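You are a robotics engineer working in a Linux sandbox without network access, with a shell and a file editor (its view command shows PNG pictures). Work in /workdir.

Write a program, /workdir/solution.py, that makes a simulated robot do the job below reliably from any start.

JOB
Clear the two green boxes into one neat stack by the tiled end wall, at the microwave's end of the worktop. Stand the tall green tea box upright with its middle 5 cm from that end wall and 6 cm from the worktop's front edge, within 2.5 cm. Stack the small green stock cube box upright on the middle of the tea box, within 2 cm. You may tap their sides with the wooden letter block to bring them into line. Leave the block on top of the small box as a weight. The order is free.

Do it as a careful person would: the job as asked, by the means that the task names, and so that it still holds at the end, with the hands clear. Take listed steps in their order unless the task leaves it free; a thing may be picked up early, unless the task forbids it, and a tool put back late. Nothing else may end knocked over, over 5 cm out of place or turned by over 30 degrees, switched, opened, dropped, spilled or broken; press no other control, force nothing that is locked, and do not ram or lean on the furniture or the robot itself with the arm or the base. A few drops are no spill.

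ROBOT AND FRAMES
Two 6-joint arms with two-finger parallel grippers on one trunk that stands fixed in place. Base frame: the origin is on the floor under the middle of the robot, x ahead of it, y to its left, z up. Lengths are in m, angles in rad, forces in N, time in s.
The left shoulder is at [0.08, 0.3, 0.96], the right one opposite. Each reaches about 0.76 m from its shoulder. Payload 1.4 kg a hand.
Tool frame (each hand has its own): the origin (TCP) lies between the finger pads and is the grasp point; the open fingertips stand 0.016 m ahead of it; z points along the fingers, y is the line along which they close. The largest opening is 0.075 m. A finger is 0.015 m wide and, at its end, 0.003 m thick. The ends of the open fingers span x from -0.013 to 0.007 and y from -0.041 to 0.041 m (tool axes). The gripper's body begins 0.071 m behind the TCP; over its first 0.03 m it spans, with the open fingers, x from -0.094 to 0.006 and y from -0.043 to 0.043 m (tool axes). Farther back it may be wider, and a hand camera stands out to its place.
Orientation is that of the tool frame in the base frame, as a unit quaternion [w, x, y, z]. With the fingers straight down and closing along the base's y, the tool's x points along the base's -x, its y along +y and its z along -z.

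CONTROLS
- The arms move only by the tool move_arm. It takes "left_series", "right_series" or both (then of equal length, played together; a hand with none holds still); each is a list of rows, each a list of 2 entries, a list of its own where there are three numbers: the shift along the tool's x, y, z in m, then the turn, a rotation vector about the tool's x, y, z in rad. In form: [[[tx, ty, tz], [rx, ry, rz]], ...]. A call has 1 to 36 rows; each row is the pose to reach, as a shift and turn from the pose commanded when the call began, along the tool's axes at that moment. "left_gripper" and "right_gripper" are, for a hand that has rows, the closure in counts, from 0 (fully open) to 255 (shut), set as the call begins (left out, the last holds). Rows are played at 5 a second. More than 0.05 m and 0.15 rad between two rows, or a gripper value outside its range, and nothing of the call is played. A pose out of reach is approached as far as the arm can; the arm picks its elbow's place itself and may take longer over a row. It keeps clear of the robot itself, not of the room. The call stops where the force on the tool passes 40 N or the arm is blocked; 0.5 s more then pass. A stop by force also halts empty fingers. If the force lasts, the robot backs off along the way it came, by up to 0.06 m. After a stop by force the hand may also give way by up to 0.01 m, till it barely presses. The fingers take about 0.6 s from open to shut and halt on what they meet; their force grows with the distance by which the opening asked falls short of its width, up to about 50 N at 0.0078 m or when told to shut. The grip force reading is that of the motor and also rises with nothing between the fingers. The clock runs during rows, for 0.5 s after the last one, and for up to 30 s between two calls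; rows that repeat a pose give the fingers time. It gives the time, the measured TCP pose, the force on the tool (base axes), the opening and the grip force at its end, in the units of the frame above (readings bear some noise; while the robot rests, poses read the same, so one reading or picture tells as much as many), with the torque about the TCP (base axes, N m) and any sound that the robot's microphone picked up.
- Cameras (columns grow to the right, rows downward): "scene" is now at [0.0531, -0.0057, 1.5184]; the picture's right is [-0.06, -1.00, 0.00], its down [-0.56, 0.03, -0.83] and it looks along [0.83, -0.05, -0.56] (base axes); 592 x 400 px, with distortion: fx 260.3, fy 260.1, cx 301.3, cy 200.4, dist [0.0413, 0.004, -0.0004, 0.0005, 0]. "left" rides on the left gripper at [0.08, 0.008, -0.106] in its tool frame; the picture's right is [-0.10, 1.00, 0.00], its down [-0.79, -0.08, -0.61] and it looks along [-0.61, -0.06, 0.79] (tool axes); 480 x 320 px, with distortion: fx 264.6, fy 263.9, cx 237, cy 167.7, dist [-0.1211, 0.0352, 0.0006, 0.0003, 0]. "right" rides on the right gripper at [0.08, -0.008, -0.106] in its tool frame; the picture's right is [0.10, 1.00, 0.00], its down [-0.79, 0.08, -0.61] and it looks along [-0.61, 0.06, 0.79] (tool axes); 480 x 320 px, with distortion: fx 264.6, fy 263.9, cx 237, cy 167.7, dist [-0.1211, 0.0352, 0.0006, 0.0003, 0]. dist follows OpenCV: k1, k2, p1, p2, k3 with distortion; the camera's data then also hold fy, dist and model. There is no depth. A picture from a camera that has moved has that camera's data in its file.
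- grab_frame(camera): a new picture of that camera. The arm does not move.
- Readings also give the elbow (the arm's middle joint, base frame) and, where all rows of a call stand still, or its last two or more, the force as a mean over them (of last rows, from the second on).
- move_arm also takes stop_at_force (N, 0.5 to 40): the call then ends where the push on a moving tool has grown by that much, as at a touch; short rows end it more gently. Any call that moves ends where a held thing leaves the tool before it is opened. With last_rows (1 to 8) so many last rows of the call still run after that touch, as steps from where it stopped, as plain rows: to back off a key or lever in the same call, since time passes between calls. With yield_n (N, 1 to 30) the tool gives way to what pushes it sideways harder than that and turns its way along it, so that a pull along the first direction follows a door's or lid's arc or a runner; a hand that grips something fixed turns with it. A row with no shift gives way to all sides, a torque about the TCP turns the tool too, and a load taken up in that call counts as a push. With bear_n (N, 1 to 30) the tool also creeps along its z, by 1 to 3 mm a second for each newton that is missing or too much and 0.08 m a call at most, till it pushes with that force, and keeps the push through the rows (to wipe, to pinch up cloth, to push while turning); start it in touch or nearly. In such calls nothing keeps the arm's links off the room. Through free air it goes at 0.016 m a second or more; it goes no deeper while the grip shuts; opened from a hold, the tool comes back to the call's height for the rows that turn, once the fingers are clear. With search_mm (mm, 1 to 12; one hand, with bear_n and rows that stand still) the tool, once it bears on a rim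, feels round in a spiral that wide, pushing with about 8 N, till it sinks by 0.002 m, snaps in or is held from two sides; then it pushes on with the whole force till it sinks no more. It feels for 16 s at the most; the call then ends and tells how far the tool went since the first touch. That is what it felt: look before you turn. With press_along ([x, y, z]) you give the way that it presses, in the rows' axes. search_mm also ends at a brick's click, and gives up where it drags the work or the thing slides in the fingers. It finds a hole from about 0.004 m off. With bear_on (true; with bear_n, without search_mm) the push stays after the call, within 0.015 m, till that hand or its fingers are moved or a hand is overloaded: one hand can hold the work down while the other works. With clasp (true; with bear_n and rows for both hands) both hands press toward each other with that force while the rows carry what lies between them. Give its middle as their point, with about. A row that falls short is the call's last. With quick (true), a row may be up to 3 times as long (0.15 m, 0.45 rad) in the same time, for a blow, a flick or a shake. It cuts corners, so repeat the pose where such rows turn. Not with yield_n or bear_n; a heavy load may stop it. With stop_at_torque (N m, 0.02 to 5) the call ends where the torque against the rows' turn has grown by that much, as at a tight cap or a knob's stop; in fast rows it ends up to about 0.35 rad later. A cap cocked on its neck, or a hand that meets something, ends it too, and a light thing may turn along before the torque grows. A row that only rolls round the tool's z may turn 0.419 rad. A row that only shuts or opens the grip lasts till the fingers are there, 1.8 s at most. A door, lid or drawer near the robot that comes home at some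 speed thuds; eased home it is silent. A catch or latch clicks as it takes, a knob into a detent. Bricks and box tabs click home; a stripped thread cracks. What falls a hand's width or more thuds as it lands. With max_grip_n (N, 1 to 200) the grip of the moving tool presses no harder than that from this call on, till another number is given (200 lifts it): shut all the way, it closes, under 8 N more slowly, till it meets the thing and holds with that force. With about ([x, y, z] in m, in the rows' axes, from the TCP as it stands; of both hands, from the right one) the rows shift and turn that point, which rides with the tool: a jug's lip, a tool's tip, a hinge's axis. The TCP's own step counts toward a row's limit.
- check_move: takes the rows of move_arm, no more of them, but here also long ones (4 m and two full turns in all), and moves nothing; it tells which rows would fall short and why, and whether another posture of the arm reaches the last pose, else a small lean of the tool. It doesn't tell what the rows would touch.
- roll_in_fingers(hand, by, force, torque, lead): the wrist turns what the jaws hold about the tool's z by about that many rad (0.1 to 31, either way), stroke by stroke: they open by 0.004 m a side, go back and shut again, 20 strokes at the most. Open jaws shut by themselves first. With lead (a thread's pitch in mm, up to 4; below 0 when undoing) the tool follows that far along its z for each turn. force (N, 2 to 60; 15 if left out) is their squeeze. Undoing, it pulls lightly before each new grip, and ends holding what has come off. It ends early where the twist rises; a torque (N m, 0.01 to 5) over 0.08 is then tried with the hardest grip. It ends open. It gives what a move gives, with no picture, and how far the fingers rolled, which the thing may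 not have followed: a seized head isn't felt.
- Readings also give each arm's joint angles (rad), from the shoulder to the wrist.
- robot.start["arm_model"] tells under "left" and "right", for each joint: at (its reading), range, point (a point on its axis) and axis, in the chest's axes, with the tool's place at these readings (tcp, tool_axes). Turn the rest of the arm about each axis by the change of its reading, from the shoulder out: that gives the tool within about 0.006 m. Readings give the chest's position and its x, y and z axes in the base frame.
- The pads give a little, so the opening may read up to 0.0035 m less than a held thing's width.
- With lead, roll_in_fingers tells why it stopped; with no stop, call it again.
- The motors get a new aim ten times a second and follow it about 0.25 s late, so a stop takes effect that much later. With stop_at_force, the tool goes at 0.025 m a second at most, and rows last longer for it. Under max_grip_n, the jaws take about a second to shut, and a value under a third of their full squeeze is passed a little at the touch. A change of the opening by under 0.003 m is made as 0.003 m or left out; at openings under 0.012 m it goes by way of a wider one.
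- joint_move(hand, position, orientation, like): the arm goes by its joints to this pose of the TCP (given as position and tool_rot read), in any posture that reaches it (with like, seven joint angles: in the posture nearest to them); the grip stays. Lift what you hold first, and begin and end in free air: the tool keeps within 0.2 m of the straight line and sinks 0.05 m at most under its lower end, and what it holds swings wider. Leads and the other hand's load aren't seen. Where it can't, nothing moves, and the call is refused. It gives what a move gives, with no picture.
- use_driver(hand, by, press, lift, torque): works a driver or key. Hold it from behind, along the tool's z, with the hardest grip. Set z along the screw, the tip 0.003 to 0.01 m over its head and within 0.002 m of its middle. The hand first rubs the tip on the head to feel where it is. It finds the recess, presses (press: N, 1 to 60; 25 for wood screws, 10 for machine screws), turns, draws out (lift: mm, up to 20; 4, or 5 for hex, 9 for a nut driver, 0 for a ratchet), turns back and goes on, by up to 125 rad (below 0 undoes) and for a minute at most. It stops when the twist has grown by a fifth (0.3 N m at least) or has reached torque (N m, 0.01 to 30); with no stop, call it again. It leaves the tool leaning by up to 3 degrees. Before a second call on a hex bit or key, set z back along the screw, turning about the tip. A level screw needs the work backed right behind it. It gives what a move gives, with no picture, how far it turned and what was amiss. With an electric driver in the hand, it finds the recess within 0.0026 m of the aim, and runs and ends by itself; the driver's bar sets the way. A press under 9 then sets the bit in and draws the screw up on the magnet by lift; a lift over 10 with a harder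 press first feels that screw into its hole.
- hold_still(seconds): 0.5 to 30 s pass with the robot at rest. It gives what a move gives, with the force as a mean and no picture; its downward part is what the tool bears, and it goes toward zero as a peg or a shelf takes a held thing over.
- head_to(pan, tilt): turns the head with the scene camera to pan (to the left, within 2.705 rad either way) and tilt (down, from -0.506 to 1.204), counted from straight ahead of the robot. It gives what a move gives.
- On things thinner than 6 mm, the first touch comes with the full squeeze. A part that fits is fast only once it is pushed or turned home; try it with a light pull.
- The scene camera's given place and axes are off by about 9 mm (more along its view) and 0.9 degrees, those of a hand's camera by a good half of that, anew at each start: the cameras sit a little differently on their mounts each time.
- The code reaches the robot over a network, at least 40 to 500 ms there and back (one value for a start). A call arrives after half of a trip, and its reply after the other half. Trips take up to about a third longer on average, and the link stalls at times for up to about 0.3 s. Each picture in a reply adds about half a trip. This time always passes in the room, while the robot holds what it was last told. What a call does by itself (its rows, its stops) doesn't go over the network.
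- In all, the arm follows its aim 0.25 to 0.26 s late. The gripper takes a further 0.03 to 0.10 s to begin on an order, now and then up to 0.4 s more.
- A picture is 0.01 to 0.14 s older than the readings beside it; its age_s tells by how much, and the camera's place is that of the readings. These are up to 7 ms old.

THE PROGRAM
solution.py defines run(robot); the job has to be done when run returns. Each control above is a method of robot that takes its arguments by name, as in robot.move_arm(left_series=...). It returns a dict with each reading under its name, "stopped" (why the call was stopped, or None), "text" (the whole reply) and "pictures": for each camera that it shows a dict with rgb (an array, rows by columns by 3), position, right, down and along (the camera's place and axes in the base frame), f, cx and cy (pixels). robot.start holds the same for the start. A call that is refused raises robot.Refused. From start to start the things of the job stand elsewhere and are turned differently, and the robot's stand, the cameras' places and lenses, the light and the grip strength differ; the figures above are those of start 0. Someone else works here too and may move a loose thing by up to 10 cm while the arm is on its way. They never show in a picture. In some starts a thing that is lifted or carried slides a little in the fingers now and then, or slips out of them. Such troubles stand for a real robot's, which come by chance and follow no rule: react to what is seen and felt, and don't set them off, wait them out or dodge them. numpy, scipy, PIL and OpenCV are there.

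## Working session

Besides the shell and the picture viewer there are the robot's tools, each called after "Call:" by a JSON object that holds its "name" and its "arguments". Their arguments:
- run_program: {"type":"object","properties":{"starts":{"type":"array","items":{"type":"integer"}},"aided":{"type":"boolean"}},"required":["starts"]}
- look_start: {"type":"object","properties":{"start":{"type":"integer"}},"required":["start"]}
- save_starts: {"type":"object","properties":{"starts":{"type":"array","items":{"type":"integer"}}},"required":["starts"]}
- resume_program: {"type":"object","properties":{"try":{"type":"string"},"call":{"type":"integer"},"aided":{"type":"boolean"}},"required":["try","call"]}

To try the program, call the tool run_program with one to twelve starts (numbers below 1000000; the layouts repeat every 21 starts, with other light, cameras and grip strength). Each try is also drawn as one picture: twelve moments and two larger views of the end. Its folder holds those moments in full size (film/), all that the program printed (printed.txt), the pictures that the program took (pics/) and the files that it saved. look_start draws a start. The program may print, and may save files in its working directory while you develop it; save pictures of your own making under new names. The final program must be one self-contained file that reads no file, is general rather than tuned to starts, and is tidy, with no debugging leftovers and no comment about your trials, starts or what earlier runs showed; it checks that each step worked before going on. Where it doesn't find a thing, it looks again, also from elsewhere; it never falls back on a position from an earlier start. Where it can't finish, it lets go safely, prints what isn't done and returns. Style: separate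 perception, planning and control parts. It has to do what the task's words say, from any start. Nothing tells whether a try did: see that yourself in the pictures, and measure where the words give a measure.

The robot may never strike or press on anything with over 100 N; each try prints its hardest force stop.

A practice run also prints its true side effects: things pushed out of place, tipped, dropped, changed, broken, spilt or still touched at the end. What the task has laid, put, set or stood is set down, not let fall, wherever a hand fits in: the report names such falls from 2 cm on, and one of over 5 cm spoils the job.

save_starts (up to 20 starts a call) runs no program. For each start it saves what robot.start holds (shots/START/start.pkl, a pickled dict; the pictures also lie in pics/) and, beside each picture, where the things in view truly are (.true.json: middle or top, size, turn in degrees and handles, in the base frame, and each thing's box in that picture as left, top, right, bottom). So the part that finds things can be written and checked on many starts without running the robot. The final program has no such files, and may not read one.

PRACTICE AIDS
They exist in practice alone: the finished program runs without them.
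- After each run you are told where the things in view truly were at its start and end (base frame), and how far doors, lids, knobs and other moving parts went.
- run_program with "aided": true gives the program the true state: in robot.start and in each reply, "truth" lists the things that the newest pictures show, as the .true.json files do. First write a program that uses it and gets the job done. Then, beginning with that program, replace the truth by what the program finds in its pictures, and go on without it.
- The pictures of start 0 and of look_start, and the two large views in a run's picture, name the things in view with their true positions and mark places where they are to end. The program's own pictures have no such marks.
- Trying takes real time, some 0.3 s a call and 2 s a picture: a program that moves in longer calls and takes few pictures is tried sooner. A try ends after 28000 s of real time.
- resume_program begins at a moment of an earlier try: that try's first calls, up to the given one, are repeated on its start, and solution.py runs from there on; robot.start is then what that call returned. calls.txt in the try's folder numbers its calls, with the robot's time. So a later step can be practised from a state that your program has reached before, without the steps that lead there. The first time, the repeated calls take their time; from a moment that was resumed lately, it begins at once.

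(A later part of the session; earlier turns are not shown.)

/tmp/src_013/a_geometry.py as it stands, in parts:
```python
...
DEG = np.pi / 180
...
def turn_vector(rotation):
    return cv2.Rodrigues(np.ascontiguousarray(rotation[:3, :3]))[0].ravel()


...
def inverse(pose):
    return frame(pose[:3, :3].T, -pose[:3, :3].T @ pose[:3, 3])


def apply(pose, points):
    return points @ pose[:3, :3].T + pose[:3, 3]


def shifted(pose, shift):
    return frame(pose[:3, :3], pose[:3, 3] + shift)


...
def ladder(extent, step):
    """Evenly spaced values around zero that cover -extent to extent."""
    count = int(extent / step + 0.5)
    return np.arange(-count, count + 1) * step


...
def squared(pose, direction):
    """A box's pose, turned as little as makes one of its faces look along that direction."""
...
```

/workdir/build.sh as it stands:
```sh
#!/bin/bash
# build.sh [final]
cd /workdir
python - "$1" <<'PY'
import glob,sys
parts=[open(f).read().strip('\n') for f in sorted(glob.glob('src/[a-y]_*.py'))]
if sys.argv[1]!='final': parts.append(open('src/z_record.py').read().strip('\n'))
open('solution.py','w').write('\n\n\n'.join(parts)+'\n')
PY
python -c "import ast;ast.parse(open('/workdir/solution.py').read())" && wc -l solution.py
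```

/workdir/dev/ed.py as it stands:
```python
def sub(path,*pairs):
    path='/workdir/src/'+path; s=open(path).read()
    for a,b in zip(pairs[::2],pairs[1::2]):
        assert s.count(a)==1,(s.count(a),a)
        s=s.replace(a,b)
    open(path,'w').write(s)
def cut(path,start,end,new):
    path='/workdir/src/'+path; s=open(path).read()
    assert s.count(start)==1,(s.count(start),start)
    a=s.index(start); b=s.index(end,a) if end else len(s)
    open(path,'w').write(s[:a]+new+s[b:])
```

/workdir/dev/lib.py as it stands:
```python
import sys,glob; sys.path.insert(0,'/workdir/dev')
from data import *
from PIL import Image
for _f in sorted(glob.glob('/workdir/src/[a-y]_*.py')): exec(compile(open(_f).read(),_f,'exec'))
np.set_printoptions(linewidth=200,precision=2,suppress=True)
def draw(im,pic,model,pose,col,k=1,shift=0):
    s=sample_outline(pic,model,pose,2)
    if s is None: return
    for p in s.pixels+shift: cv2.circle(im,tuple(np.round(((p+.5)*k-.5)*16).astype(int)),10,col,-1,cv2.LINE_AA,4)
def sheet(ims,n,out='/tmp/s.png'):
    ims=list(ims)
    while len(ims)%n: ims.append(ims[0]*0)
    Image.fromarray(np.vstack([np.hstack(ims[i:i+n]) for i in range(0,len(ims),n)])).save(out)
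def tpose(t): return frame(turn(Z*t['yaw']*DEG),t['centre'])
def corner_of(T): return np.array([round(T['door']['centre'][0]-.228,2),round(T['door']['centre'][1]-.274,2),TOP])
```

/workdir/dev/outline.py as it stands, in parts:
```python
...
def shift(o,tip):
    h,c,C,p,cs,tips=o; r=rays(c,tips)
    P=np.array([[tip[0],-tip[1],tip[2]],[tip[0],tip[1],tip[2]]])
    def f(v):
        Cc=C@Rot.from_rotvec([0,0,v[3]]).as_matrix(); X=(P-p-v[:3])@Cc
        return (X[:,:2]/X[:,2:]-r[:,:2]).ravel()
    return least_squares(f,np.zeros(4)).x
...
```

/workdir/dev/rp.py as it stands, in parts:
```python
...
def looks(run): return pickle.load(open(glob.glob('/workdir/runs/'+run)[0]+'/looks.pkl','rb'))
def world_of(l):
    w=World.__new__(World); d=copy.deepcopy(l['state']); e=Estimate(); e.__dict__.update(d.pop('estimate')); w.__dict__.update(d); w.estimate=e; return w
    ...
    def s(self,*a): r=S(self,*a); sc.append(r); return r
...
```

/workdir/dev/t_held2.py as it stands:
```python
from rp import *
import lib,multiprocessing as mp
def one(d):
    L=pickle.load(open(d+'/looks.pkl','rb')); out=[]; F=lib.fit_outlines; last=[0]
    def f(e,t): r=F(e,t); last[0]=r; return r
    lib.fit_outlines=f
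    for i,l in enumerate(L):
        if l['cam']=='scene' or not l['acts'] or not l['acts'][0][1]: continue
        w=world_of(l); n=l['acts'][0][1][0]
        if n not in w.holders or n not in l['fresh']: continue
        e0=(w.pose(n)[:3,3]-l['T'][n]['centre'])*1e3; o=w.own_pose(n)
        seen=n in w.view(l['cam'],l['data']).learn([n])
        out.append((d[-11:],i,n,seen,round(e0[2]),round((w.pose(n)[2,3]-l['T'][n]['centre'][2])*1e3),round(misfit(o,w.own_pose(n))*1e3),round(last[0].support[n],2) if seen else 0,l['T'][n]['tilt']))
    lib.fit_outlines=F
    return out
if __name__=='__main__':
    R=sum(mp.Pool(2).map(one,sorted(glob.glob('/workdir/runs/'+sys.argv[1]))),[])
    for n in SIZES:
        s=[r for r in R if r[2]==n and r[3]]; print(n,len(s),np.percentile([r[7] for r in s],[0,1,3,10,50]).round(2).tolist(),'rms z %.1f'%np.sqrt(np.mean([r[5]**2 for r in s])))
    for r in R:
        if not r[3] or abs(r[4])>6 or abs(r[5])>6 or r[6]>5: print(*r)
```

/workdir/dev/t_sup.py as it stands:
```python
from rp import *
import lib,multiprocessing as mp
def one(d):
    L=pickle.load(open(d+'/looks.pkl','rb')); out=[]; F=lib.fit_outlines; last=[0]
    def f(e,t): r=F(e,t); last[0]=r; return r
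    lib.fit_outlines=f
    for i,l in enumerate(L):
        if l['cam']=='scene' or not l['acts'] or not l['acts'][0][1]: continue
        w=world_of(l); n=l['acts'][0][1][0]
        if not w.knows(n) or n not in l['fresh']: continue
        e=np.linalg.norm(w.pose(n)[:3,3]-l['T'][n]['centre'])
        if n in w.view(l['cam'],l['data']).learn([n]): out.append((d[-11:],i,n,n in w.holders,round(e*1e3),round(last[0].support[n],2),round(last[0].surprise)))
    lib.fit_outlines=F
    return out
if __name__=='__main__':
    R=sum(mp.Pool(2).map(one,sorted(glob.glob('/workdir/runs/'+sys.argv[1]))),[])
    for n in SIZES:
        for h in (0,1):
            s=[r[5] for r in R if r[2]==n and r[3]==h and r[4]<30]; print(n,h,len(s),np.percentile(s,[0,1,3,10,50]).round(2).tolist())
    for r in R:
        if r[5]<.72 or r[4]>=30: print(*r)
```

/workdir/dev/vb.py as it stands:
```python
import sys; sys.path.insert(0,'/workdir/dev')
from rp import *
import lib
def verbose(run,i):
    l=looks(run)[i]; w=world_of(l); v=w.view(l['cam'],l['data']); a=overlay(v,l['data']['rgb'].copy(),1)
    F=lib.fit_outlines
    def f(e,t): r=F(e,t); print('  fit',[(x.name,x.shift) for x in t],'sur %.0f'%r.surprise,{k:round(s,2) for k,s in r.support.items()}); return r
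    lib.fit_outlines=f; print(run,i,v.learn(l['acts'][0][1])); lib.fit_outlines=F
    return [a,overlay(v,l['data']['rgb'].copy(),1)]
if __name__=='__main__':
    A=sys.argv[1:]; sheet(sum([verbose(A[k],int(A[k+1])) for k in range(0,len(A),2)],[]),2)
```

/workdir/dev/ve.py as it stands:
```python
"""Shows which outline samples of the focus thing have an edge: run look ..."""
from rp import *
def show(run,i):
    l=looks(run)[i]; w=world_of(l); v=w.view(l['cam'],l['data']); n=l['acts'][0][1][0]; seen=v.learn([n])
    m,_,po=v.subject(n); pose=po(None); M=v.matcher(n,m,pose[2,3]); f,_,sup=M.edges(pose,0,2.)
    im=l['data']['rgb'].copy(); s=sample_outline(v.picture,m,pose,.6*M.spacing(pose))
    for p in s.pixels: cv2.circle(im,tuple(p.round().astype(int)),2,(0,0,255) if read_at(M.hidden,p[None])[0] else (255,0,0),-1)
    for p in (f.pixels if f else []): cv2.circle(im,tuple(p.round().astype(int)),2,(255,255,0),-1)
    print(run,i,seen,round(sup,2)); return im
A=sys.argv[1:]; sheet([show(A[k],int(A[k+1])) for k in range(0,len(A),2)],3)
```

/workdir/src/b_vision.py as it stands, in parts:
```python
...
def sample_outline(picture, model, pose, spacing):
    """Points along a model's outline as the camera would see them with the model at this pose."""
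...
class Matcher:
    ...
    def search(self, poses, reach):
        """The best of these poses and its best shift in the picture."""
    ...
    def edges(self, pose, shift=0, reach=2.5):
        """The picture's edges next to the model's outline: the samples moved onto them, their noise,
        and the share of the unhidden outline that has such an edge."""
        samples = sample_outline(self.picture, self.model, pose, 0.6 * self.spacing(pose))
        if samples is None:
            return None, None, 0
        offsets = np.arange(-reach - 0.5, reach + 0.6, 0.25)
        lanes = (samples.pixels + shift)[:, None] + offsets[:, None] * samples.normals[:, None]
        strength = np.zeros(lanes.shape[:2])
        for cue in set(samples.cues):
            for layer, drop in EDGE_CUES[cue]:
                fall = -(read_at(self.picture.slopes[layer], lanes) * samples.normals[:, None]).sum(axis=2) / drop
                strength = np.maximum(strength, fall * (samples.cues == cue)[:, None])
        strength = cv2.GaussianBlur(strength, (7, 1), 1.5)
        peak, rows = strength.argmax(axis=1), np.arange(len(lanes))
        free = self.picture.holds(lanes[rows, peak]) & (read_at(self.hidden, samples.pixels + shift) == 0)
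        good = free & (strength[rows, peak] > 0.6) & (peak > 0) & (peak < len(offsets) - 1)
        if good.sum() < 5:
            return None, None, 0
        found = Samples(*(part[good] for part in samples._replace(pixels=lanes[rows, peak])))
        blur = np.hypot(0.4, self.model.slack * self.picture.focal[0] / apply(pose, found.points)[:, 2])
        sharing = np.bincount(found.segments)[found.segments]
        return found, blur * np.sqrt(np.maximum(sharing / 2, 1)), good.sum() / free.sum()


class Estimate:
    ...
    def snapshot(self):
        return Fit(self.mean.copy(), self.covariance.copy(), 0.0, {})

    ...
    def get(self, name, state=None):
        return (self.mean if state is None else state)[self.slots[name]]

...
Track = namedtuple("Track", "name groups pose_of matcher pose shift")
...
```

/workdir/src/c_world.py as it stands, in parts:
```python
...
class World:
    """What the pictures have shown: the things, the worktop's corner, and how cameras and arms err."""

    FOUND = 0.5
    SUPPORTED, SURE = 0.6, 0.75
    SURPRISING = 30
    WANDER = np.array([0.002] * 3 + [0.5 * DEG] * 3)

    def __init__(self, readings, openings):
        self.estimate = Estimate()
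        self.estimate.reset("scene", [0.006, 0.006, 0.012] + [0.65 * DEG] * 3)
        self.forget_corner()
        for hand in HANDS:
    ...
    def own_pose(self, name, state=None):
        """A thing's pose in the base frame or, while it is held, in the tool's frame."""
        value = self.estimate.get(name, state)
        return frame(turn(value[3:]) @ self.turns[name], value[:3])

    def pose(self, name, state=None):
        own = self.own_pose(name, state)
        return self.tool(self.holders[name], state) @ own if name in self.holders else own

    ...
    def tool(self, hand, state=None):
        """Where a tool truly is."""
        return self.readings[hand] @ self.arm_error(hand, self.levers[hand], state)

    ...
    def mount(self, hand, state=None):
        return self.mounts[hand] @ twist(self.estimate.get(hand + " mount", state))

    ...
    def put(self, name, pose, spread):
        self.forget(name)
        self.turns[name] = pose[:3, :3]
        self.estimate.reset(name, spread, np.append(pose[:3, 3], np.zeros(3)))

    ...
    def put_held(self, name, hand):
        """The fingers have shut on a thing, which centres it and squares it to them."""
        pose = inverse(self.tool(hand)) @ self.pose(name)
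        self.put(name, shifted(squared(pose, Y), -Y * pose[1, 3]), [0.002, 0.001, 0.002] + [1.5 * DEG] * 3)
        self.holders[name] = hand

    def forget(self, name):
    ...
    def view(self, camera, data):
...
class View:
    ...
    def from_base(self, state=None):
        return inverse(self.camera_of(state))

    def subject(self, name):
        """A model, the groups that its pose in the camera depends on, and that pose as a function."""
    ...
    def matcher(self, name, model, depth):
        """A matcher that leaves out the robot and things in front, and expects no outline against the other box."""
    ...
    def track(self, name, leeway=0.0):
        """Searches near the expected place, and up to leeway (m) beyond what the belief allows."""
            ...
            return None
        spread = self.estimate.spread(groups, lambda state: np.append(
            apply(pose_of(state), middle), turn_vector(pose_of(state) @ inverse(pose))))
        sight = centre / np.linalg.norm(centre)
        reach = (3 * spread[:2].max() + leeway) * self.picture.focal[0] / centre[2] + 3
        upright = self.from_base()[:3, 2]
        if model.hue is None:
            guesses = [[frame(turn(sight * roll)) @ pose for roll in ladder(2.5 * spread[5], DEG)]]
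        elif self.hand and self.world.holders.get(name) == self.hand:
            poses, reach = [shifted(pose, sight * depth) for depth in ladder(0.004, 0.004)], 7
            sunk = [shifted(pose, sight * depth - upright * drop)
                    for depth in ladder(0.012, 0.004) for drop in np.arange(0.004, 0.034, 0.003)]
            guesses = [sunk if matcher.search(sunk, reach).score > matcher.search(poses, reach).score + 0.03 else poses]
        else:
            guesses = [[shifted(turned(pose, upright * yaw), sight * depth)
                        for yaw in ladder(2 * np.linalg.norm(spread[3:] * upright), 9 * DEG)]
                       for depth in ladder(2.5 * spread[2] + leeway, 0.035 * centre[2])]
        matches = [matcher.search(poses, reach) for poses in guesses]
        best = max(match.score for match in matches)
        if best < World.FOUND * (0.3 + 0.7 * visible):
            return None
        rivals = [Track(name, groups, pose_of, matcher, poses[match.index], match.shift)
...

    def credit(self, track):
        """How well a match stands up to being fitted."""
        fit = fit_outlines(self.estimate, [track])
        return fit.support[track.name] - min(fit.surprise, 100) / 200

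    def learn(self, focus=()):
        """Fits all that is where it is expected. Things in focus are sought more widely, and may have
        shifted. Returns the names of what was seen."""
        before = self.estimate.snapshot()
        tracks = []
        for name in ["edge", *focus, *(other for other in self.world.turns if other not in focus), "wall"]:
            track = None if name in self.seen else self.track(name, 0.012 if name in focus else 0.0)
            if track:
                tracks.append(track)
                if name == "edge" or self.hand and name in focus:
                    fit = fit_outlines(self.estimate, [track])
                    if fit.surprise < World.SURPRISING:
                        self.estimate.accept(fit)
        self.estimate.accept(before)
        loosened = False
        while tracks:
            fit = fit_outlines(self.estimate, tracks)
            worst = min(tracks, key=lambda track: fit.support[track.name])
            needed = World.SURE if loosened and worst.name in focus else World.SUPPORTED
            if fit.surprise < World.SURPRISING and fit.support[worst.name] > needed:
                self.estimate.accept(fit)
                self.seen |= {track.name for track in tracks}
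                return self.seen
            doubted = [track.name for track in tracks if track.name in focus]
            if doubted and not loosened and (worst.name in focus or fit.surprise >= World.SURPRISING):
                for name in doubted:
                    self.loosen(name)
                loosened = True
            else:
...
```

```bash
cd /workdir && python3 - <<'EOF'
import sys; sys.path.insert(0,'dev')
from ed import *
sub('c_world.py','''        elif self.hand and self.world.holders.get(name) == self.hand:
            poses, reach = [shifted(pose, sight * depth) for depth in ladder(0.004, 0.004)], 7
            sunk = [shifted(pose, sight * depth - upright * drop)
                    for depth in ladder(0.012, 0.004) for drop in np.arange(0.004, 0.034, 0.003)]
            guesses = [sunk if matcher.search(sunk, reach).score > matcher.search(poses, reach).score + 0.03 else poses]
''','''        elif self.hand and self.world.holders.get(name) == self.hand:
            return Track(name, groups, pose_of, matcher, *self.seat_in_fingers(matcher, pose))
''','''    def credit(self, track):''','''    def seat_in_fingers(self, matcher, pose):
        """The pose and shift in the picture of a held thing, which may have slid down."""
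        sight, upright, seats = pose[:3, 3] / np.linalg.norm(pose[:3, 3]), self.from_base()[:3, 2], []
        for drop in np.arange(0, 0.034, 0.003):
            poses = [shifted(pose, sight * depth - upright * drop) for depth in ladder(0.012 if drop else 0.004, 0.004)]
            match = matcher.search(poses, 7)
            support = matcher.edges(poses[match.index], match.shift, 3.5)[2]
            seats.append((match.score + support - 0.1 * bool(drop), poses[match.index], match.shift))
        return max(seats, key=lambda seat: seat[0])[1:]

    def credit(self, track):''',
'''            worst = min(tracks, key=lambda track: fit.support[track.name])
            needed = World.SURE if loosened and worst.name in focus else World.SUPPORTED
            if fit.surprise < World.SURPRISING and fit.support[worst.name] > needed:
''','''            strict = focus if loosened else [name for name in focus if self.hand and name not in self.world.holders]
            margins = {name: support - (World.SURE if name in strict else World.SUPPORTED)
                       for name, support in fit.support.items()}
            worst = min(tracks, key=lambda track: margins[track.name])
            if fit.surprise < World.SURPRISING and margins[worst.name] > 0:
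''','SUPPORTED, SURE = 0.6, 0.75','SUPPORTED, SURE = 0.6, 0.73')
sub('b_vision.py','''        offsets = np.arange(-reach - 0.5, reach + 0.6, 0.25)
''','''        depths = apply(pose, samples.points)[:, 2]
        offsets = ladder(reach * max(1, 0.13 / np.median(depths)) + 0.5, 0.25)
''','''self.picture.focal[0] / apply(pose, found.points)[:, 2])''','''self.picture.focal[0] / depths[good])''')
EOF
./build.sh; cd dev; python3 t_held2.py '01[123]_*'; python3 t_sup.py '01[23]_*' | grep -v True
```

```text
1782 solution.py
tea 117 [0.68, 0.68, 0.71, 0.77, 1.0] rms z 2.6
stock 167 [0.62, 0.65, 0.67, 0.69, 1.0] rms z 2.0
block 192 [0.61, 0.65, 0.68, 0.86, 1.0] rms z 1.3
/011_start1 62 tea False -8 -9 0 0 3
/011_start5 71 tea True -14 -15 0 0.71 1
/011_start6 56 tea True 15 0 15 1.0 0
/011_start6 58 tea True 9 -5 14 1.0 1
/012_start1 16 block True 14 1 15 0.84 17
/012_start1 26 tea True 7 7 0 0.74 1
/012_start1 27 tea True 7 7 0 0.78 0
/012_start1 49 block True 17 3 15 0.79 1
/012_start1 50 block True 17 3 15 0.79 1
012_start10 49 stock True 2 -1 6 0.96 2
/012_start7 12 stock True 7 0 7 1.0 1
/012_start7 13 stock True 20 20 0 0.62 0
013_start13 33 tea True 16 3 12 1.0 1
013_start13 34 tea True 13 2 13 1.0 1
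013_start15 43 tea True 16 1 15 1.0 0
013_start15 51 stock True 9 1 8 0.93 0
013_start20 54 stock True 5 -2 7 1.0 1
013_start20 70 block False 15 15 0 0 7
013_start20 71 block False 15 15 0 0 7
/013_start7 51 tea True 6 -1 7 1.0 1
/013_start7 64 stock True 13 -1 15 1.0 1
/013_start7 81 block False 16 16 0 0 1
/013_start7 82 block False 16 16 0 0 1
tea 0 265 [0.74, 0.82, 0.87, 0.95, 1.0]
tea 1 90 [0.68, 0.68, 0.71, 0.79, 1.0]
stock 0 210 [0.89, 0.9, 0.92, 0.95, 1.0]
stock 1 125 [0.62, 0.65, 0.67, 0.68, 1.0]
block 0 309 [0.74, 0.78, 0.8, 0.87, 0.98]
block 1 155 [0.61, 0.64, 0.78, 0.86, 1.0]
/012_start9 15 block False 81 0.86 28
013_start19 4 stock False 48 1.0 19
```

```bash
cd /workdir/dev; python3 vb.py 012_start7 13 | cut -c1-200;  python3 ve.py 012_start7 12 012_start7 13 011_start5 71 012_start1 26 013_start3 43 013_start7 81
```

```text
  fit [('stock', array([-1,  5]))] sur 8 {'stock': np.float64(0.62)}
  fit [('stock', array([-1,  5]))] sur 8 {'stock': np.float64(0.62)}
012_start7 13 {'stock'}
012_start7 12 {'stock'} 1.0
012_start7 13 {'stock'} 0.62
011_start5 71 {'tea', 'block'} 0.71
012_start1 26 {'tea'} 0.74
013_start3 43 {'stock'} 0.73
013_start7 81 set() 0
```

View /tmp/s.png

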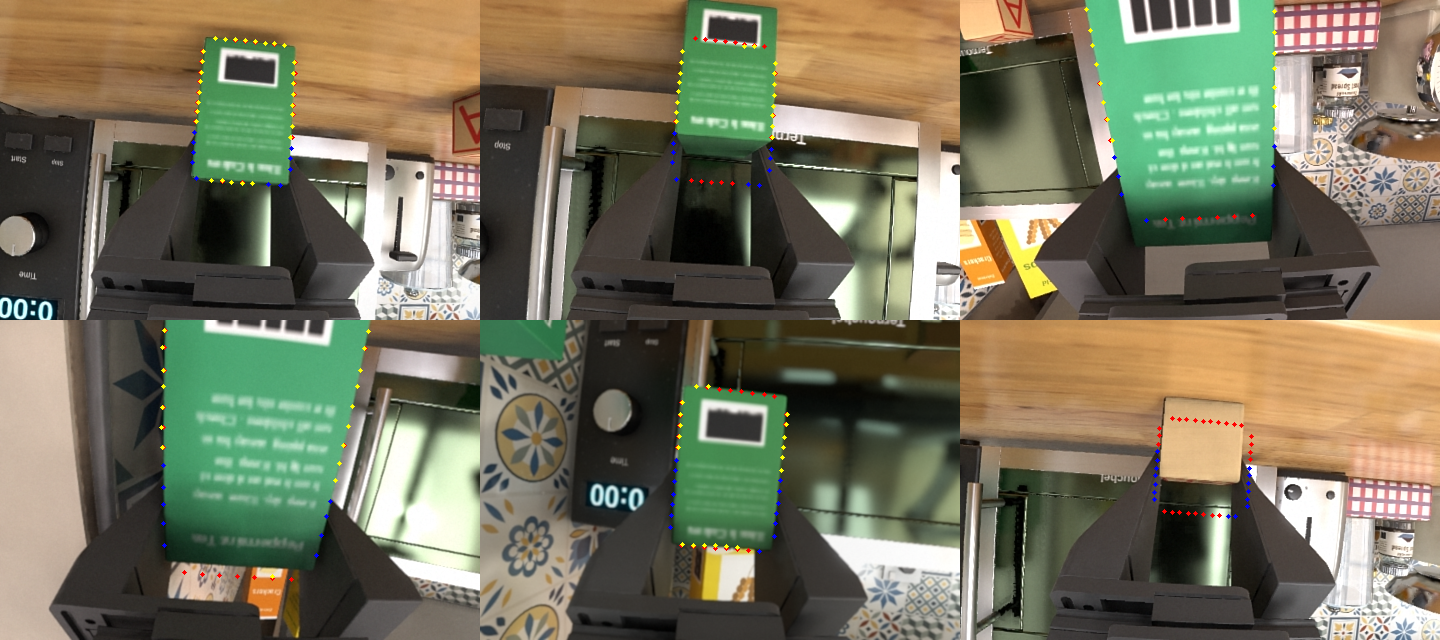

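```bash
cd /workdir/dev && cat > /tmp/v2.py <<'EOF'
import sys; sys.path.insert(0,'/workdir/dev')
from rp import *
for run,i,n in (('012_start7',13,'stock'),('012_start1',26,'tea'),('013_start7',81,'block')):
  l=looks(run)[i]; w=world_of(l); v=w.view(l['cam'],l['data'])
  m,g,po=v.subject(n); pose=po(None); M=v.matcher(n,m,pose[2,3]); up=v.from_base()[:3,2]; sight=pose[:3,3]/np.linalg.norm(pose[:3,3]); o=[]
  for drop in np.arange(0,.034,.003):
    poses=[shifted(pose,sight*d-up*drop) for d in ladder(.012 if drop else .004,.004)]; r=M.search(poses,7)
    o.append('%d:%.2f+%.2f i%d %s'%(drop*1e3,r.score,M.edges(poses[r.index],r.shift,3.5)[2],r.index,r.shift.tolist()))
  print(n,' | '.join(o))
EOF
python3 /tmp/v2.py; python3 vb.py 013_start7 81 012_start1 26| cut -c1-200
```

```text
stock 0:0.37+0.76 i1 [-1, 1] | 3:0.33+0.75 i3 [-1, 7] | 6:0.38+0.72 i3 [0, -5] | 9:0.60+0.74 i2 [0, -5] | 12:0.70+0.70 i3 [0, -1] | 15:0.72+0.73 i3 [-1, 4] | 18:0.74+0.75 i3 [0, 1] | 21:0.79+0.86 i3 [-1, 5] | 24:0.77+0.78 i3 [0, 0] | 27:0.75+0.75 i3 [-1, 1] | 30:0.63+0.66 i4 [0, 0] | 33:0.58+0.67 i3 [-2, 5]
tea 0:0.48+1.00 i1 [-1, 5] | 3:0.61+1.00 i3 [0, -6] | 6:0.65+1.00 i3 [-1, -1] | 9:0.60+1.00 i3 [-2, 4] | 12:0.46+0.73 i3 [-1, 1] | 15:0.48+0.71 i3 [-1, -1] | 18:0.52+0.73 i3 [-1, 1] | 21:0.51+0.71 i3 [-2, 3] | 24:0.51+0.71 i3 [-2, 4] | 27:0.52+0.70 i3 [-2, 3] | 30:0.53+0.71 i3 [-1, -1] | 33:0.55+0.70 i3 [-2, 4]
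block 0:0.27+0.36 i2 [3, -6] | 3:0.38+0.59 i0 [5, -6] | 6:0.50+0.67 i3 [4, -7] | 9:0.65+0.72 i6 [0, -7] | 12:0.68+0.73 i6 [0, -2] | 15:0.69+0.97 i6 [-2, 3] | 18:0.59+0.90 i6 [-2, 7] | 21:0.46+0.50 i6 [-2, 7] | 24:0.35+0.22 i3 [4, 1] | 27:0.37+0.33 i6 [-1, -3] | 30:0.35+0.25 i6 [-1, 3] | 33:0.34+0.30 i6 [-2, 2]
  fit [('block', array([-2,  3]))] sur inf {'block': 0}
  fit [('block', array([-2,  3]))] sur inf {'block': 0}
  fit [('block', array([-2,  3]))] sur 12 {'block': np.float64(0.39)}
013_start7 81 set()
  fit [('tea', array([-1, -1]))] sur 7 {'tea': np.float64(0.74)}
  fit [('tea', array([-1, -1]))] sur 7 {'tea': np.float64(0.74)}
012_start1 26 {'tea'}
```

```bash
cd /workdir && python3 - <<'EOF'
import sys; sys.path.insert(0,'dev')
from ed import *
sub('c_world.py','''            return Track(name, groups, pose_of, matcher, *self.seat_in_fingers(matcher, pose))
''','''            guesses, reach = [[shifted(pose, sight * depth) for depth in ladder(0.004, 0.004)]], 7
''','''        before = self.estimate.snapshot()
        tracks = []
''','''        for name in focus:
            if self.hand and self.world.holders.get(name) == self.hand:
                self.reseat(name)
        before = self.estimate.snapshot()
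        tracks = []
''')
cut('c_world.py','    def seat_in_fingers(','    def credit(','''    def reseat(self, name):
        """Notes how far a thing has slid down in the fingers of this camera's hand."""
        model, _, pose_of = self.subject(name)
        pose, seats = pose_of(None), []
        matcher = self.matcher(name, model, pose[2, 3])
        sight, upright = pose[:3, 3] / np.linalg.norm(pose[:3, 3]), self.from_base()[:3, 2]
        for drop in np.arange(0, 0.034, 0.003):
            poses = [shifted(pose, sight * depth - upright * drop) for depth in ladder(0.012 if drop else 0.004, 0.004)]
            match = matcher.search(poses, 7)
            support = matcher.edges(poses[match.index], match.shift, 3.5)[2]
            seats.append((match.score + support - 0.1 * bool(drop), drop, poses[match.index]))
        _, drop, seat = max(seats, key=lambda entry: entry[0])
        if drop:
            self.world.put_in_fingers(name, self.hand, self.world.mount(self.hand) @ seat, 0.003, 3 * DEG)

''')
sub('c_world.py','''        self.put(name, shifted(squared(pose, Y), -Y * pose[1, 3]), [0.002, 0.001, 0.002] + [1.5 * DEG] * 3)
        self.holders[name] = hand
''','''        self.put_in_fingers(name, hand, squared(pose, Y), 0.002, 1.5 * DEG)

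    def put_in_fingers(self, name, hand, pose, shift_spread, pitch_spread):
        self.put(name, shifted(pose, -Y * pose[1, 3]),
                 [shift_spread, 0.001, shift_spread, 1.5 * DEG, pitch_spread, 1.5 * DEG])
        self.holders[name] = hand
''')
EOF
./build.sh; cd dev; python3 t_held2.py '01[123]_*'
```

```text
1794 solution.py
tea 117 [0.68, 0.68, 0.71, 0.79, 1.0] rms z 3.2
stock 167 [0.65, 0.66, 0.68, 0.72, 1.0] rms z 1.1
block 196 [0.61, 0.65, 0.74, 0.86, 1.0] rms z 1.3
/011_start1 62 tea False -8 -9 0 0 3
/011_start2 26 tea True -2 -23 21 0.72 1
/011_start5 71 tea True -14 -15 0 0.71 1
/011_start6 56 tea True 15 0 15 1.0 0
/011_start6 58 tea True 9 -6 15 1.0 1
/012_start1 16 block True 14 2 15 0.84 17
/012_start1 26 tea True 7 0 7 1.0 1
/012_start1 27 tea True 7 0 7 1.0 0
/012_start1 29 tea True 4 -3 7 1.0 1
/012_start1 49 block True 17 0 22 0.97 1
/012_start1 50 block True 17 0 22 1.0 1
012_start10 49 stock True 2 -1 6 0.96 2
/012_start7 12 stock True 7 0 8 1.0 1
/012_start7 13 stock True 20 2 18 0.75 0
013_start13 33 tea True 16 3 12 1.0 1
013_start13 34 tea True 13 2 13 1.0 1
013_start15 43 tea True 16 1 16 1.0 0
013_start15 51 stock True 9 -1 10 0.93 0
013_start20 54 stock True 5 -2 7 1.0 1
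013_start20 70 block True 15 -2 20 1.0 7
013_start20 71 block True 15 -2 20 1.0 7
/013_start7 51 tea True 6 -1 7 1.0 1
/013_start7 64 stock True 13 -1 15 1.0 1
/013_start7 81 block True 16 1 21 1.0 1
/013_start7 82 block True 16 1 21 1.0 1
```

```bash
cd /workdir/dev && sed -i "s/for run,i,n in .*/for run,i,n in (('011_start2',26,'tea'),('011_start6',58,'tea'),('011_start1',62,'tea')):/" /tmp/v2.py && python3 /tmp/v2.py; python3 ve.py 011_start2 25 011_start2 26 011_start2 27 011_start6 58 011_start1 62 012_start1 29
```

```text
tea 0:0.40+0.67 i1 [-1, 5] | 3:0.41+0.71 i3 [0, 1] | 6:0.48+0.70 i3 [-1, 4] | 9:0.49+0.71 i3 [0, 3] | 12:0.50+0.68 i3 [0, 4] | 15:0.47+0.70 i3 [0, 4] | 18:0.45+0.72 i3 [0, 7] | 21:0.55+0.72 i3 [0, 4] | 24:0.53+0.74 i3 [0, 4] | 27:0.45+0.72 i3 [0, 5] | 30:0.40+0.72 i3 [0, 6] | 33:0.38+0.69 i3 [0, 5]
tea 0:0.40+0.81 i1 [-1, 6] | 3:0.49+0.71 i3 [0, -3] | 6:0.52+0.71 i3 [0, 1] | 9:0.51+0.75 i3 [0, 0] | 12:0.63+1.00 i3 [0, -4] | 15:0.72+1.00 i3 [-1, 2] | 18:0.64+1.00 i3 [-1, 7] | 21:0.55+0.72 i3 [-1, 3] | 24:0.47+0.72 i3 [-1, 1] | 27:0.46+0.72 i3 [-1, 3] | 30:0.38+0.72 i3 [-1, 5] | 33:0.39+0.69 i3 [-1, 3]
tea 0:0.40+0.70 i0 [1, -7] | 3:0.40+0.68 i2 [1, -4] | 6:0.39+0.70 i2 [1, -2] | 9:0.38+0.76 i2 [2, -5] | 12:0.43+0.75 i2 [2, -6] | 15:0.42+0.75 i2 [2, -4] | 18:0.42+0.70 i2 [2, -5] | 21:0.36+0.75 i2 [3, -6] | 24:0.37+0.75 i2 [3, -6] | 27:0.35+0.70 i2 [3, -5] | 30:0.39+0.70 i2 [3, -6] | 33:0.38+0.70 i2 [3, -3]
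011_start2 25 {'tea'} 1.0
011_start2 26 {'tea'} 0.72
011_start2 27 {'tea'} 0.76
011_start6 58 {'tea'} 1.0
011_start1 62 {'block', 'stock'} 0.45
012_start1 29 {'tea'} 1.0
```

View /tmp/s.png

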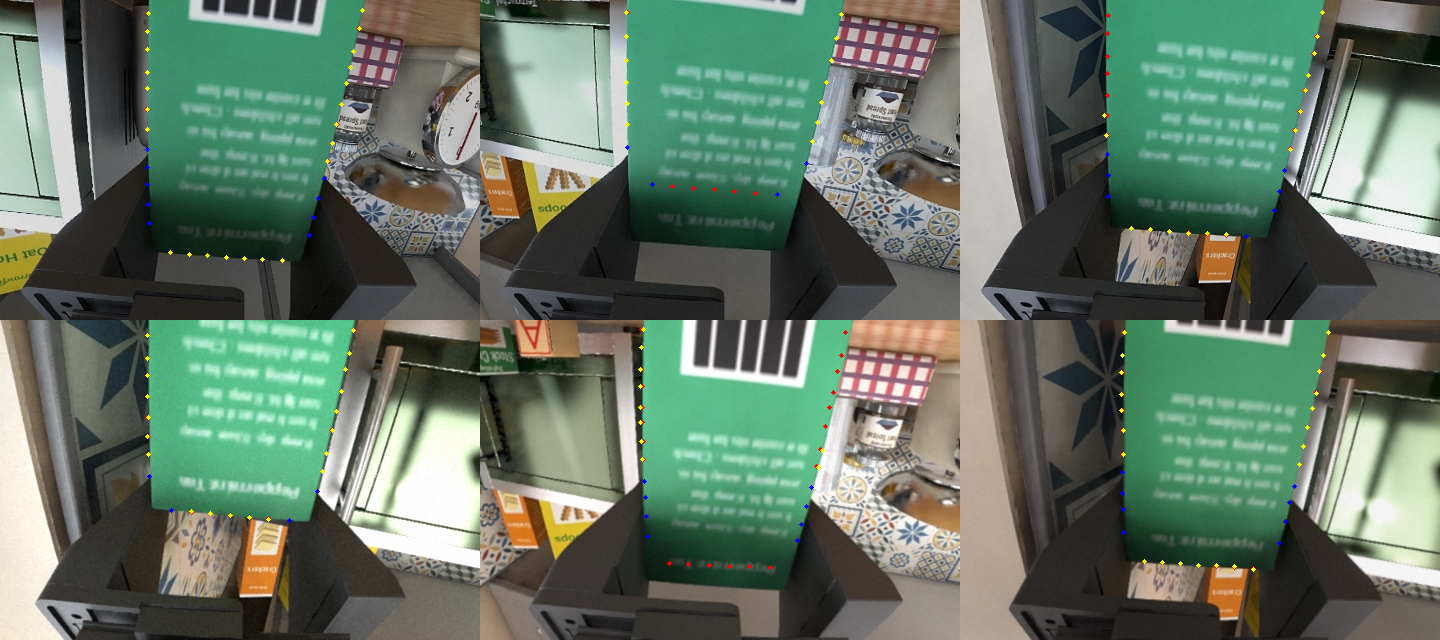

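```bash
cd /workdir && python3 - <<'EOF'
import sys; sys.path.insert(0,'dev')
from ed import *
sub('c_world.py','for drop in np.arange(0, 0.034, 0.003):','for drop in np.arange(-4, 12) * 0.003:','match.score + support - 0.1 * bool(drop)','match.score + support - 0.15 * bool(drop)',
'Notes how far a thing has slid down in the fingers','Notes how far a thing has slid in the fingers')
EOF
./build.sh; cd dev; python3 t_held2.py '01[123]_*'
```

```text
1794 solution.py
tea 118 [0.68, 0.69, 0.74, 0.99, 1.0] rms z 2.9
stock 167 [0.65, 0.66, 0.67, 0.72, 1.0] rms z 1.2
block 196 [0.61, 0.65, 0.74, 0.86, 1.0] rms z 1.4
/011_start1 62 tea True -8 -1 9 1.0 3
/011_start2 26 tea True -2 4 6 1.0 1
/011_start5 63 tea True 0 9 9 1.0 1
/011_start5 71 tea True -14 -3 12 0.84 1
/011_start6 38 tea True 2 8 6 1.0 1
/011_start6 39 tea True -6 1 8 1.0 1
/011_start6 56 tea True 15 0 15 1.0 0
/011_start6 58 tea True 9 -6 15 1.0 1
/012_start1 16 block True 14 2 15 0.84 17
/012_start1 26 tea True 7 0 7 1.0 1
/012_start1 27 tea True 7 0 7 1.0 0
/012_start1 29 tea True 4 -3 7 1.0 1
/012_start1 49 block True 17 0 22 0.97 1
/012_start1 50 block True 17 0 22 1.0 1
/012_start1 58 block True -1 5 12 0.83 0
012_start10 49 stock True 2 -1 6 0.96 2
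012_start11 29 tea True 1 8 9 1.0 1
012_start11 30 tea True 0 9 9 1.0 1
/012_start5 28 tea True 0 6 6 1.0 1
/012_start7 12 stock True 7 0 8 1.0 1
/012_start7 13 stock True 20 2 18 0.75 0
/012_start8 74 block True 2 7 12 0.91 0
013_start13 33 tea True 16 3 12 1.0 1
013_start13 34 tea True 13 2 13 1.0 1
013_start15 43 tea True 16 1 16 1.0 0
013_start15 51 stock True 9 -1 10 0.93 0
013_start16 39 tea True 1 5 7 0.88 0
013_start16 40 tea True -1 5 6 1.0 0
013_start20 29 tea True 1 9 9 1.0 1
013_start20 30 tea True 0 9 9 1.0 1
013_start20 54 stock True 5 -2 7 1.0 1
013_start20 70 block True 15 -2 20 1.0 7
013_start20 71 block True 15 -2 20 1.0 7
/013_start7 64 stock True 13 -1 15 1.0 1
/013_start7 81 block True 16 1 21 1.0 1
/013_start7 82 block True 16 1 21 1.0 1
```

```bash
cd /workdir && python3 - <<'EOF'
import sys; sys.path.insert(0,'dev')
from ed import *
sub('c_world.py','''        if drop:
            self.world.put_in''','''        if drop > 0:
            self.world.put_in''','Notes how far a thing has slid in the fingers','Notes how far a thing has slid down in the fingers')
EOF
./build.sh; cd dev; python3 t_held2.py '01[123]_*' | grep -v "True.* 1.0 "; grep -A22 "look#28" ../runs/013_start20/trace.txt | cut -c1-170
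```

```text
1794 solution.py
tea 116 [0.68, 0.68, 0.71, 0.82, 1.0] rms z 2.5
stock 167 [0.65, 0.66, 0.67, 0.72, 1.0] rms z 1.2
block 196 [0.61, 0.65, 0.68, 0.86, 1.0] rms z 1.3
/011_start1 62 tea False -8 -9 0 0 3
/011_start2 26 tea False -2 -2 0 0 1
/011_start5 71 tea True -14 -15 0 0.71 1
/012_start1 16 block True 14 2 15 0.84 17
/012_start1 49 block True 17 0 22 0.97 1
012_start10 49 stock True 2 -1 6 0.96 2
/012_start7 13 stock True 20 2 18 0.75 0
013_start15 51 stock True 9 -1 10 0.93 0
 79 107.1   look#28 left ['tea'] -> tea | cor[0 0] te*[0 4 1] 1 st[3 2 0] -0 bl[1 2 0] -1
 80 109.6     move l [581 11 1026] err [-0 -2 -3] [-0 0 -1] lead [0 -2 1] F [-4 4 -1] tea [589 6 987] y-2 t1
 81 109.6   look#29 left ['tea'] -> block | cor[0 0] te*[0 3 -0] 1 st[3 2 0] -0 bl[1 2 0] -0
 82 109.6   look#30 left ['tea'] -> block,tea | cor[0 0] te*[2 3 -1] 1 st[3 2 0] -0 bl[1 2 0] -0
 82 109.6  line_up
 82 109.6  set_down
 83 112.1     move l [580 10 1007] err [1 -2 4] [-0 -0 -0] lead [-3 -0 -5] F [3 -1 2] tea [590 4 976] y-2 t1
 84 113.3     move l [580 10 1007] err [2 -1 4] [-0 -1 -0] lead [-4 2 -6] F [5 -4 2] tea [590 4 976] y-2 t1
 85 116.1     grip l 75 ->75.0 0.1
 86 118.4     move l [527 10 1025] err [0 -2 1] [-1 0 -1] lead [-3 1 3] F [4 -2 -0]
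 87 120.5     move l [470 11 1049] err [-0 1 6] [-0 -1 1] lead [-0 -3 -3] F [-2 4 -2]
 88 120.5   look#31 left ['tea'] -> block,stock,tea | cor[1 0] te[-0 3 0] -1 st[4 2 -0] -0 bl[2 2 0] -0
 89 124.2     move l [310 330 960] err [2 4 4] [1 -0 1] lead [-4 -3 -4] F [3 -1 1]
 89 124.2  survey
 90 124.2   look#32 scene ['stock', 'block', 'tea'] -> block,edge,stock,tea | cor[1 1] te[1 3 0] -1 st[4 2 -0] -0 bl[2 3 0] 0
 90 124.2 TRANSFER tea right az-2 p75 to [584 -481 975] m5 | te[590 4 975] y-1 t0 st[681 -287 940] y-179 t0 bl[684 -172 930] y-90 t0
 91 126.7     grip r 75 ->74.6 0.1
 92 130.1     move r [470 11 1049] err [-1 4 1] [1 0 1] lead [1 -0 -3] F [-4 -5 -4]
 93 130.1   look#33 right ['tea'] -> block,stock,tea | cor[1 0] te[0 3 0] -1 st[4 2 -0] -0 bl[1 3 0] 1
 94 132.1     move r [496 12 1037] err [0 4 1] [1 0 1] lead [-1 -5 5] F [5 6 2]
 95 132.1   look#34 right ['tea'] -> block,tea | cor[0 0] te[0 3 0] -1 st[4 2 -0] -0 bl[1 2 0] 1
 96 134.3     move r [525 9 1024] err [-0 2 7] [1 -0 1] lead [1 -4 -9] F [0 -0 2]
 97 134.3   look#35 right ['tea'] -> block,tea | cor[1 0] te[0 3 0] -1 st[4 2 -0] -0 bl[1 2 0] 1
```

```bash
cd /workdir && sed -i 's/        if drop > 0:/        if drop:/' src/c_world.py && ./build.sh && cd dev && cat > /tmp/v3.py <<'EOF'
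import sys; sys.path.insert(0,'/workdir/dev')
from rp import *
for run,i in (('013_start20',28),('013_start20',29),('012_start11',29),('011_start6',38),('011_start2',26),('013_start16',39),('012_start5',28)):
    L=looks(run); l=L[i]; w=world_of(l); o=w.own_pose('tea'); h=w.holders['tea']; w.view(l['cam'],l['data']).learn(['tea']); p=w.own_pose('tea')
    R=w.tool(h)[:3,:3]; print(run,i,h,'shift world',(R@(p-o)[:3,3]*1e3).round(),'turn tool',(turn_vector(p@inverse(o))/DEG).round(1),'believed tilt',round(math.acos(w.pose('tea')[2,2])/DEG,1),'true',l['T']['tea']['tilt'])
import pickle
ims=[looks('013_start20')[i]['data']['rgb'] for i in (26,27,28,29)]+[looks('012_start11')[i]['data']['rgb'] for i in (27,28,29,30)]
sheet(ims,4)
EOF
python3 /tmp/v3.py;  grep -B9 -A2 "look#28" ../runs/013_start20/trace.txt | cut -c1-170
```

```text
1794 solution.py
013_start20 28 left shift world [ 1. -0.  0.] turn tool [-0.4 -0.1 -0.1] believed tilt 0.1 true 0
013_start20 29 left shift world [1. 0. 9.] turn tool [ 0.   0.9 -0.3] believed tilt 1.4 true 1
012_start11 29 left shift world [ 1. -1.  9.] turn tool [-0.3 -0.4 -0.2] believed tilt 0.5 true 1
011_start6 38 left shift world [ 1. -1.  6.] turn tool [-0.2  0.3  0.3] believed tilt 1.3 true 1
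011_start2 26 right shift world [-1.  0.  6.] turn tool [ 0.1  0.3 -0.3] believed tilt 0.6 true 1
013_start16 39 left shift world [ 1. -2.  6.] turn tool [-1.  -0.5 -0.1] believed tilt 0.5 true 0
012_start5 28 left shift world [1. 0. 6.] turn tool [ 0.1  0.1 -0.2] believed tilt 0.8 true 1
 70  97.5     move l [574 86 1017] err [-0 3 -0] [0 0 1] lead [3 -1 0] F [-4 1 -2]
 71  97.5   look#26 left ['tea'] -> tea | cor[0 0] te[-0 4 -0] 0 st[3 2 -0] -0 bl[1 2 0] -1
 72  99.7     move l [604 86 1010] err [1 -0 4] [0 -1 1] lead [2 2 -5] F [-6 2 -2]
 73 100.8     move l [604 86 1010] err [1 3 2] [0 -0 1] lead [1 2 -8] F [-1 0 1]
 74 102.1     move l [604 86 1010] err [1 1 1] [0 -0 0] lead [-0 2 -8] F [5 -3 2]
 75 102.1   look#27 left ['tea'] -> tea | cor[0 0] te[-0 4 -0] 0 st[3 2 0] -0 bl[1 2 0] -1
 76 104.8     grip l 0 ->63.6 11.4
 77 106.0     move l [606 87 1026] err [-2 0 -10] [1 2 -0] lead [2 -1 20] F [3 -1 -2] tea [612 85 979] y-2 t2
 78 107.1     move l [606 87 1026] err [-0 0 1] [-0 0 0] lead [2 -1 18] F [2 0 -3] tea [615 83 991] y-2 t0
 79 107.1   look#28 left ['tea'] -> tea | cor[0 0] te*[0 4 1] 1 st[3 2 0] -0 bl[1 2 0] -1
 80 109.6     move l [581 11 1026] err [-0 -2 -3] [-0 0 -1] lead [0 -2 1] F [-4 4 -1] tea [589 6 987] y-2 t1
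 81 109.6   look#29 left ['tea'] -> block | cor[0 0] te*[0 3 -0] 1 st[3 2 0] -0 bl[1 2 0] -0
```

View /tmp/s.png

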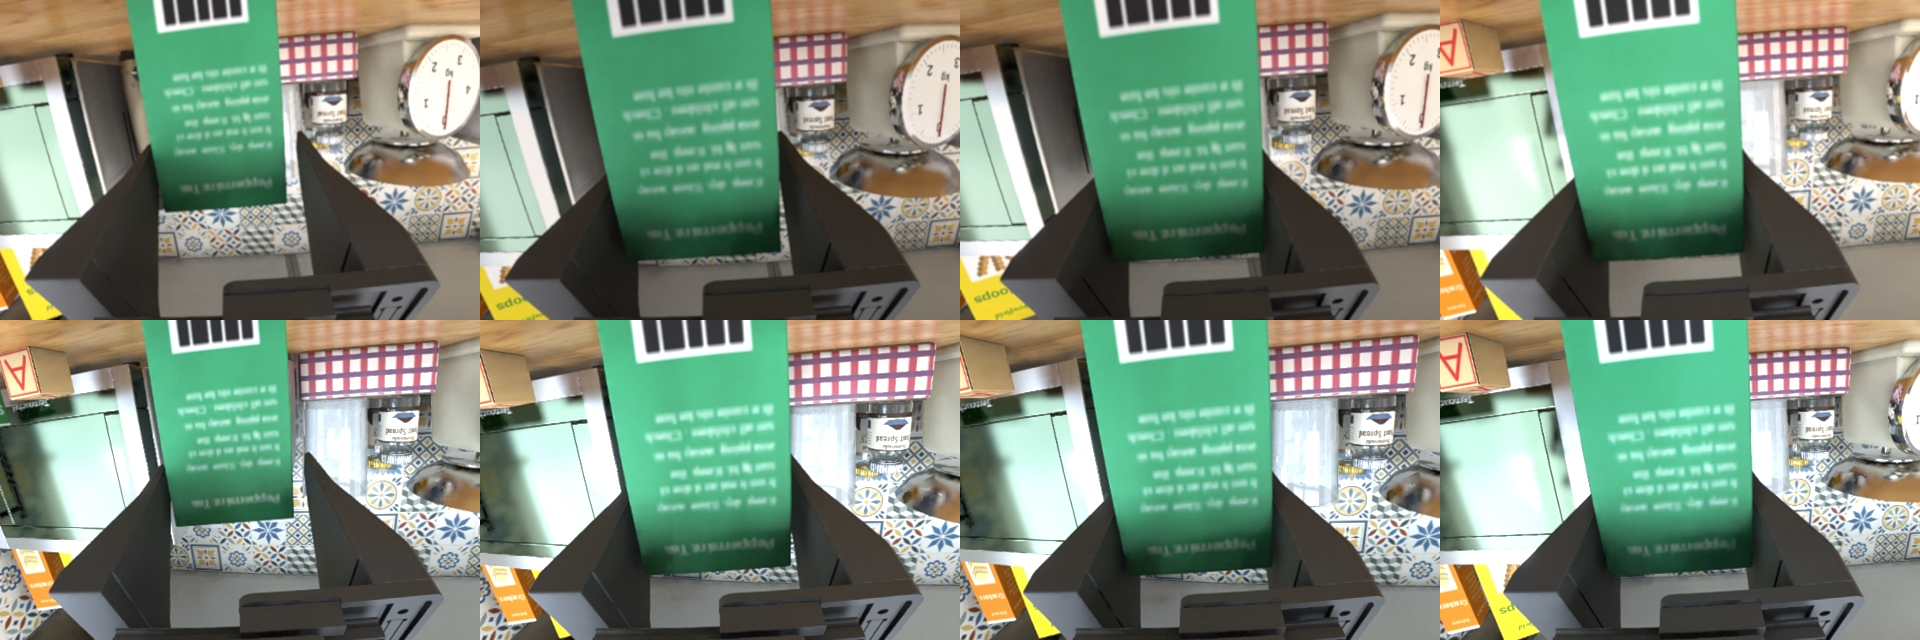

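```bash
cd /workdir && sed -i 's/        if drop:/        if drop > 0:/' src/c_world.py && ./build.sh && cd dev && cat > /tmp/v3.py <<'EOF'
import sys; sys.path.insert(0,'/workdir/dev')
from rp import *
np.set_printoptions(linewidth=220)
for run,i,x in (('013_start20',29,230),('011_start2',26,230),('011_start1',62,230),('012_start11',29,230)):
    l=looks(run)[i]; w=world_of(l); v=w.view(l['cam'],l['data']); P=v.picture
    m,_,po=v.subject('tea'); s=sample_outline(P,m,po(None),20); y=int(s.pixels[np.abs(s.pixels[:,0]-x).argmin(),1]); M=v.matcher('tea',m,.1)
    print(run,i,'expected y',y); sl=slice(y-10,y+24,2)
    print(l['data']['rgb'][sl,x].T); print(P.layers['solid'][sl,x].round(2)); print(M.hidden[sl,x])
EOF
python3 /tmp/v3.py
```

```text
1794 solution.py
013_start20 29 expected y 253
[[ 27  25  24  24  24  23  25  65 123 134 134 136 135 136 136 134 135]
 [ 65  62  61  60  60  58  57  79 122 128 127 129 129 130 130 128 130]
 [ 41  39  39  39  38  37  37  67 114 118 116 119 120 120 120 118 120]]
[ 0.5   0.5   0.5   0.5   0.5   0.5   0.5   0.17 -0.   -0.04 -0.04 -0.04 -0.04 -0.04 -0.04 -0.04 -0.04]
[0 0 0 0 0 0 1 1 1 1 1 1 1 1 1 1 1]
011_start2 26 expected y 232
[[61 51 26 18 17 18 20 16 15 18 17 18 33 83 80 83 82]
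 [81 75 58 53 51 50 52 49 48 50 49 48 49 83 78 81 81]
 [75 67 45 36 36 35 37 34 33 34 33 35 39 79 76 78 77]]
[ 0.5   0.5   0.5   0.5   0.5   0.5   0.5   0.5   0.5   0.5   0.5   0.5   0.26  0.03 -0.   -0.   -0.  ]
[0 0 0 0 0 0 0 0 0 0 0 0 0 0 0 0 0]
011_start1 62 expected y 244
[[24 25 25 30 46 46 37 29 23 23 23 21 21 22 23 26 88]
 [63 61 61 62 71 69 63 58 55 56 55 53 52 53 52 49 92]
 [42 42 41 46 57 57 48 42 38 38 38 35 35 35 35 33 78]]
[0.5  0.5  0.5  0.5  0.5  0.5  0.5  0.5  0.5  0.5  0.5  0.5  0.5  0.5  0.5  0.38 0.04]
[0 0 0 0 0 0 0 0 0 0 0 0 1 1 1 1 1]
012_start11 29 expected y 251
[[ 29  27  26  26  26  24 121 107 123 128  70  95 101 106 111 114 113]
 [ 69  66  65  63  61  51 133 114 127 130  73  97 104 108 114 116 116]
 [ 46  45  44  42  42  36 129 118 126 125  72  97 101 107 112 114 113]]
[0.5  0.5  0.5  0.5  0.5  0.5  0.16 0.09 0.05 0.05 0.04 0.03 0.03 0.03 0.03 0.03 0.03]
[0 0 0 0 0 1 1 1 1 1 1 1 1 1 1 1 1]
```

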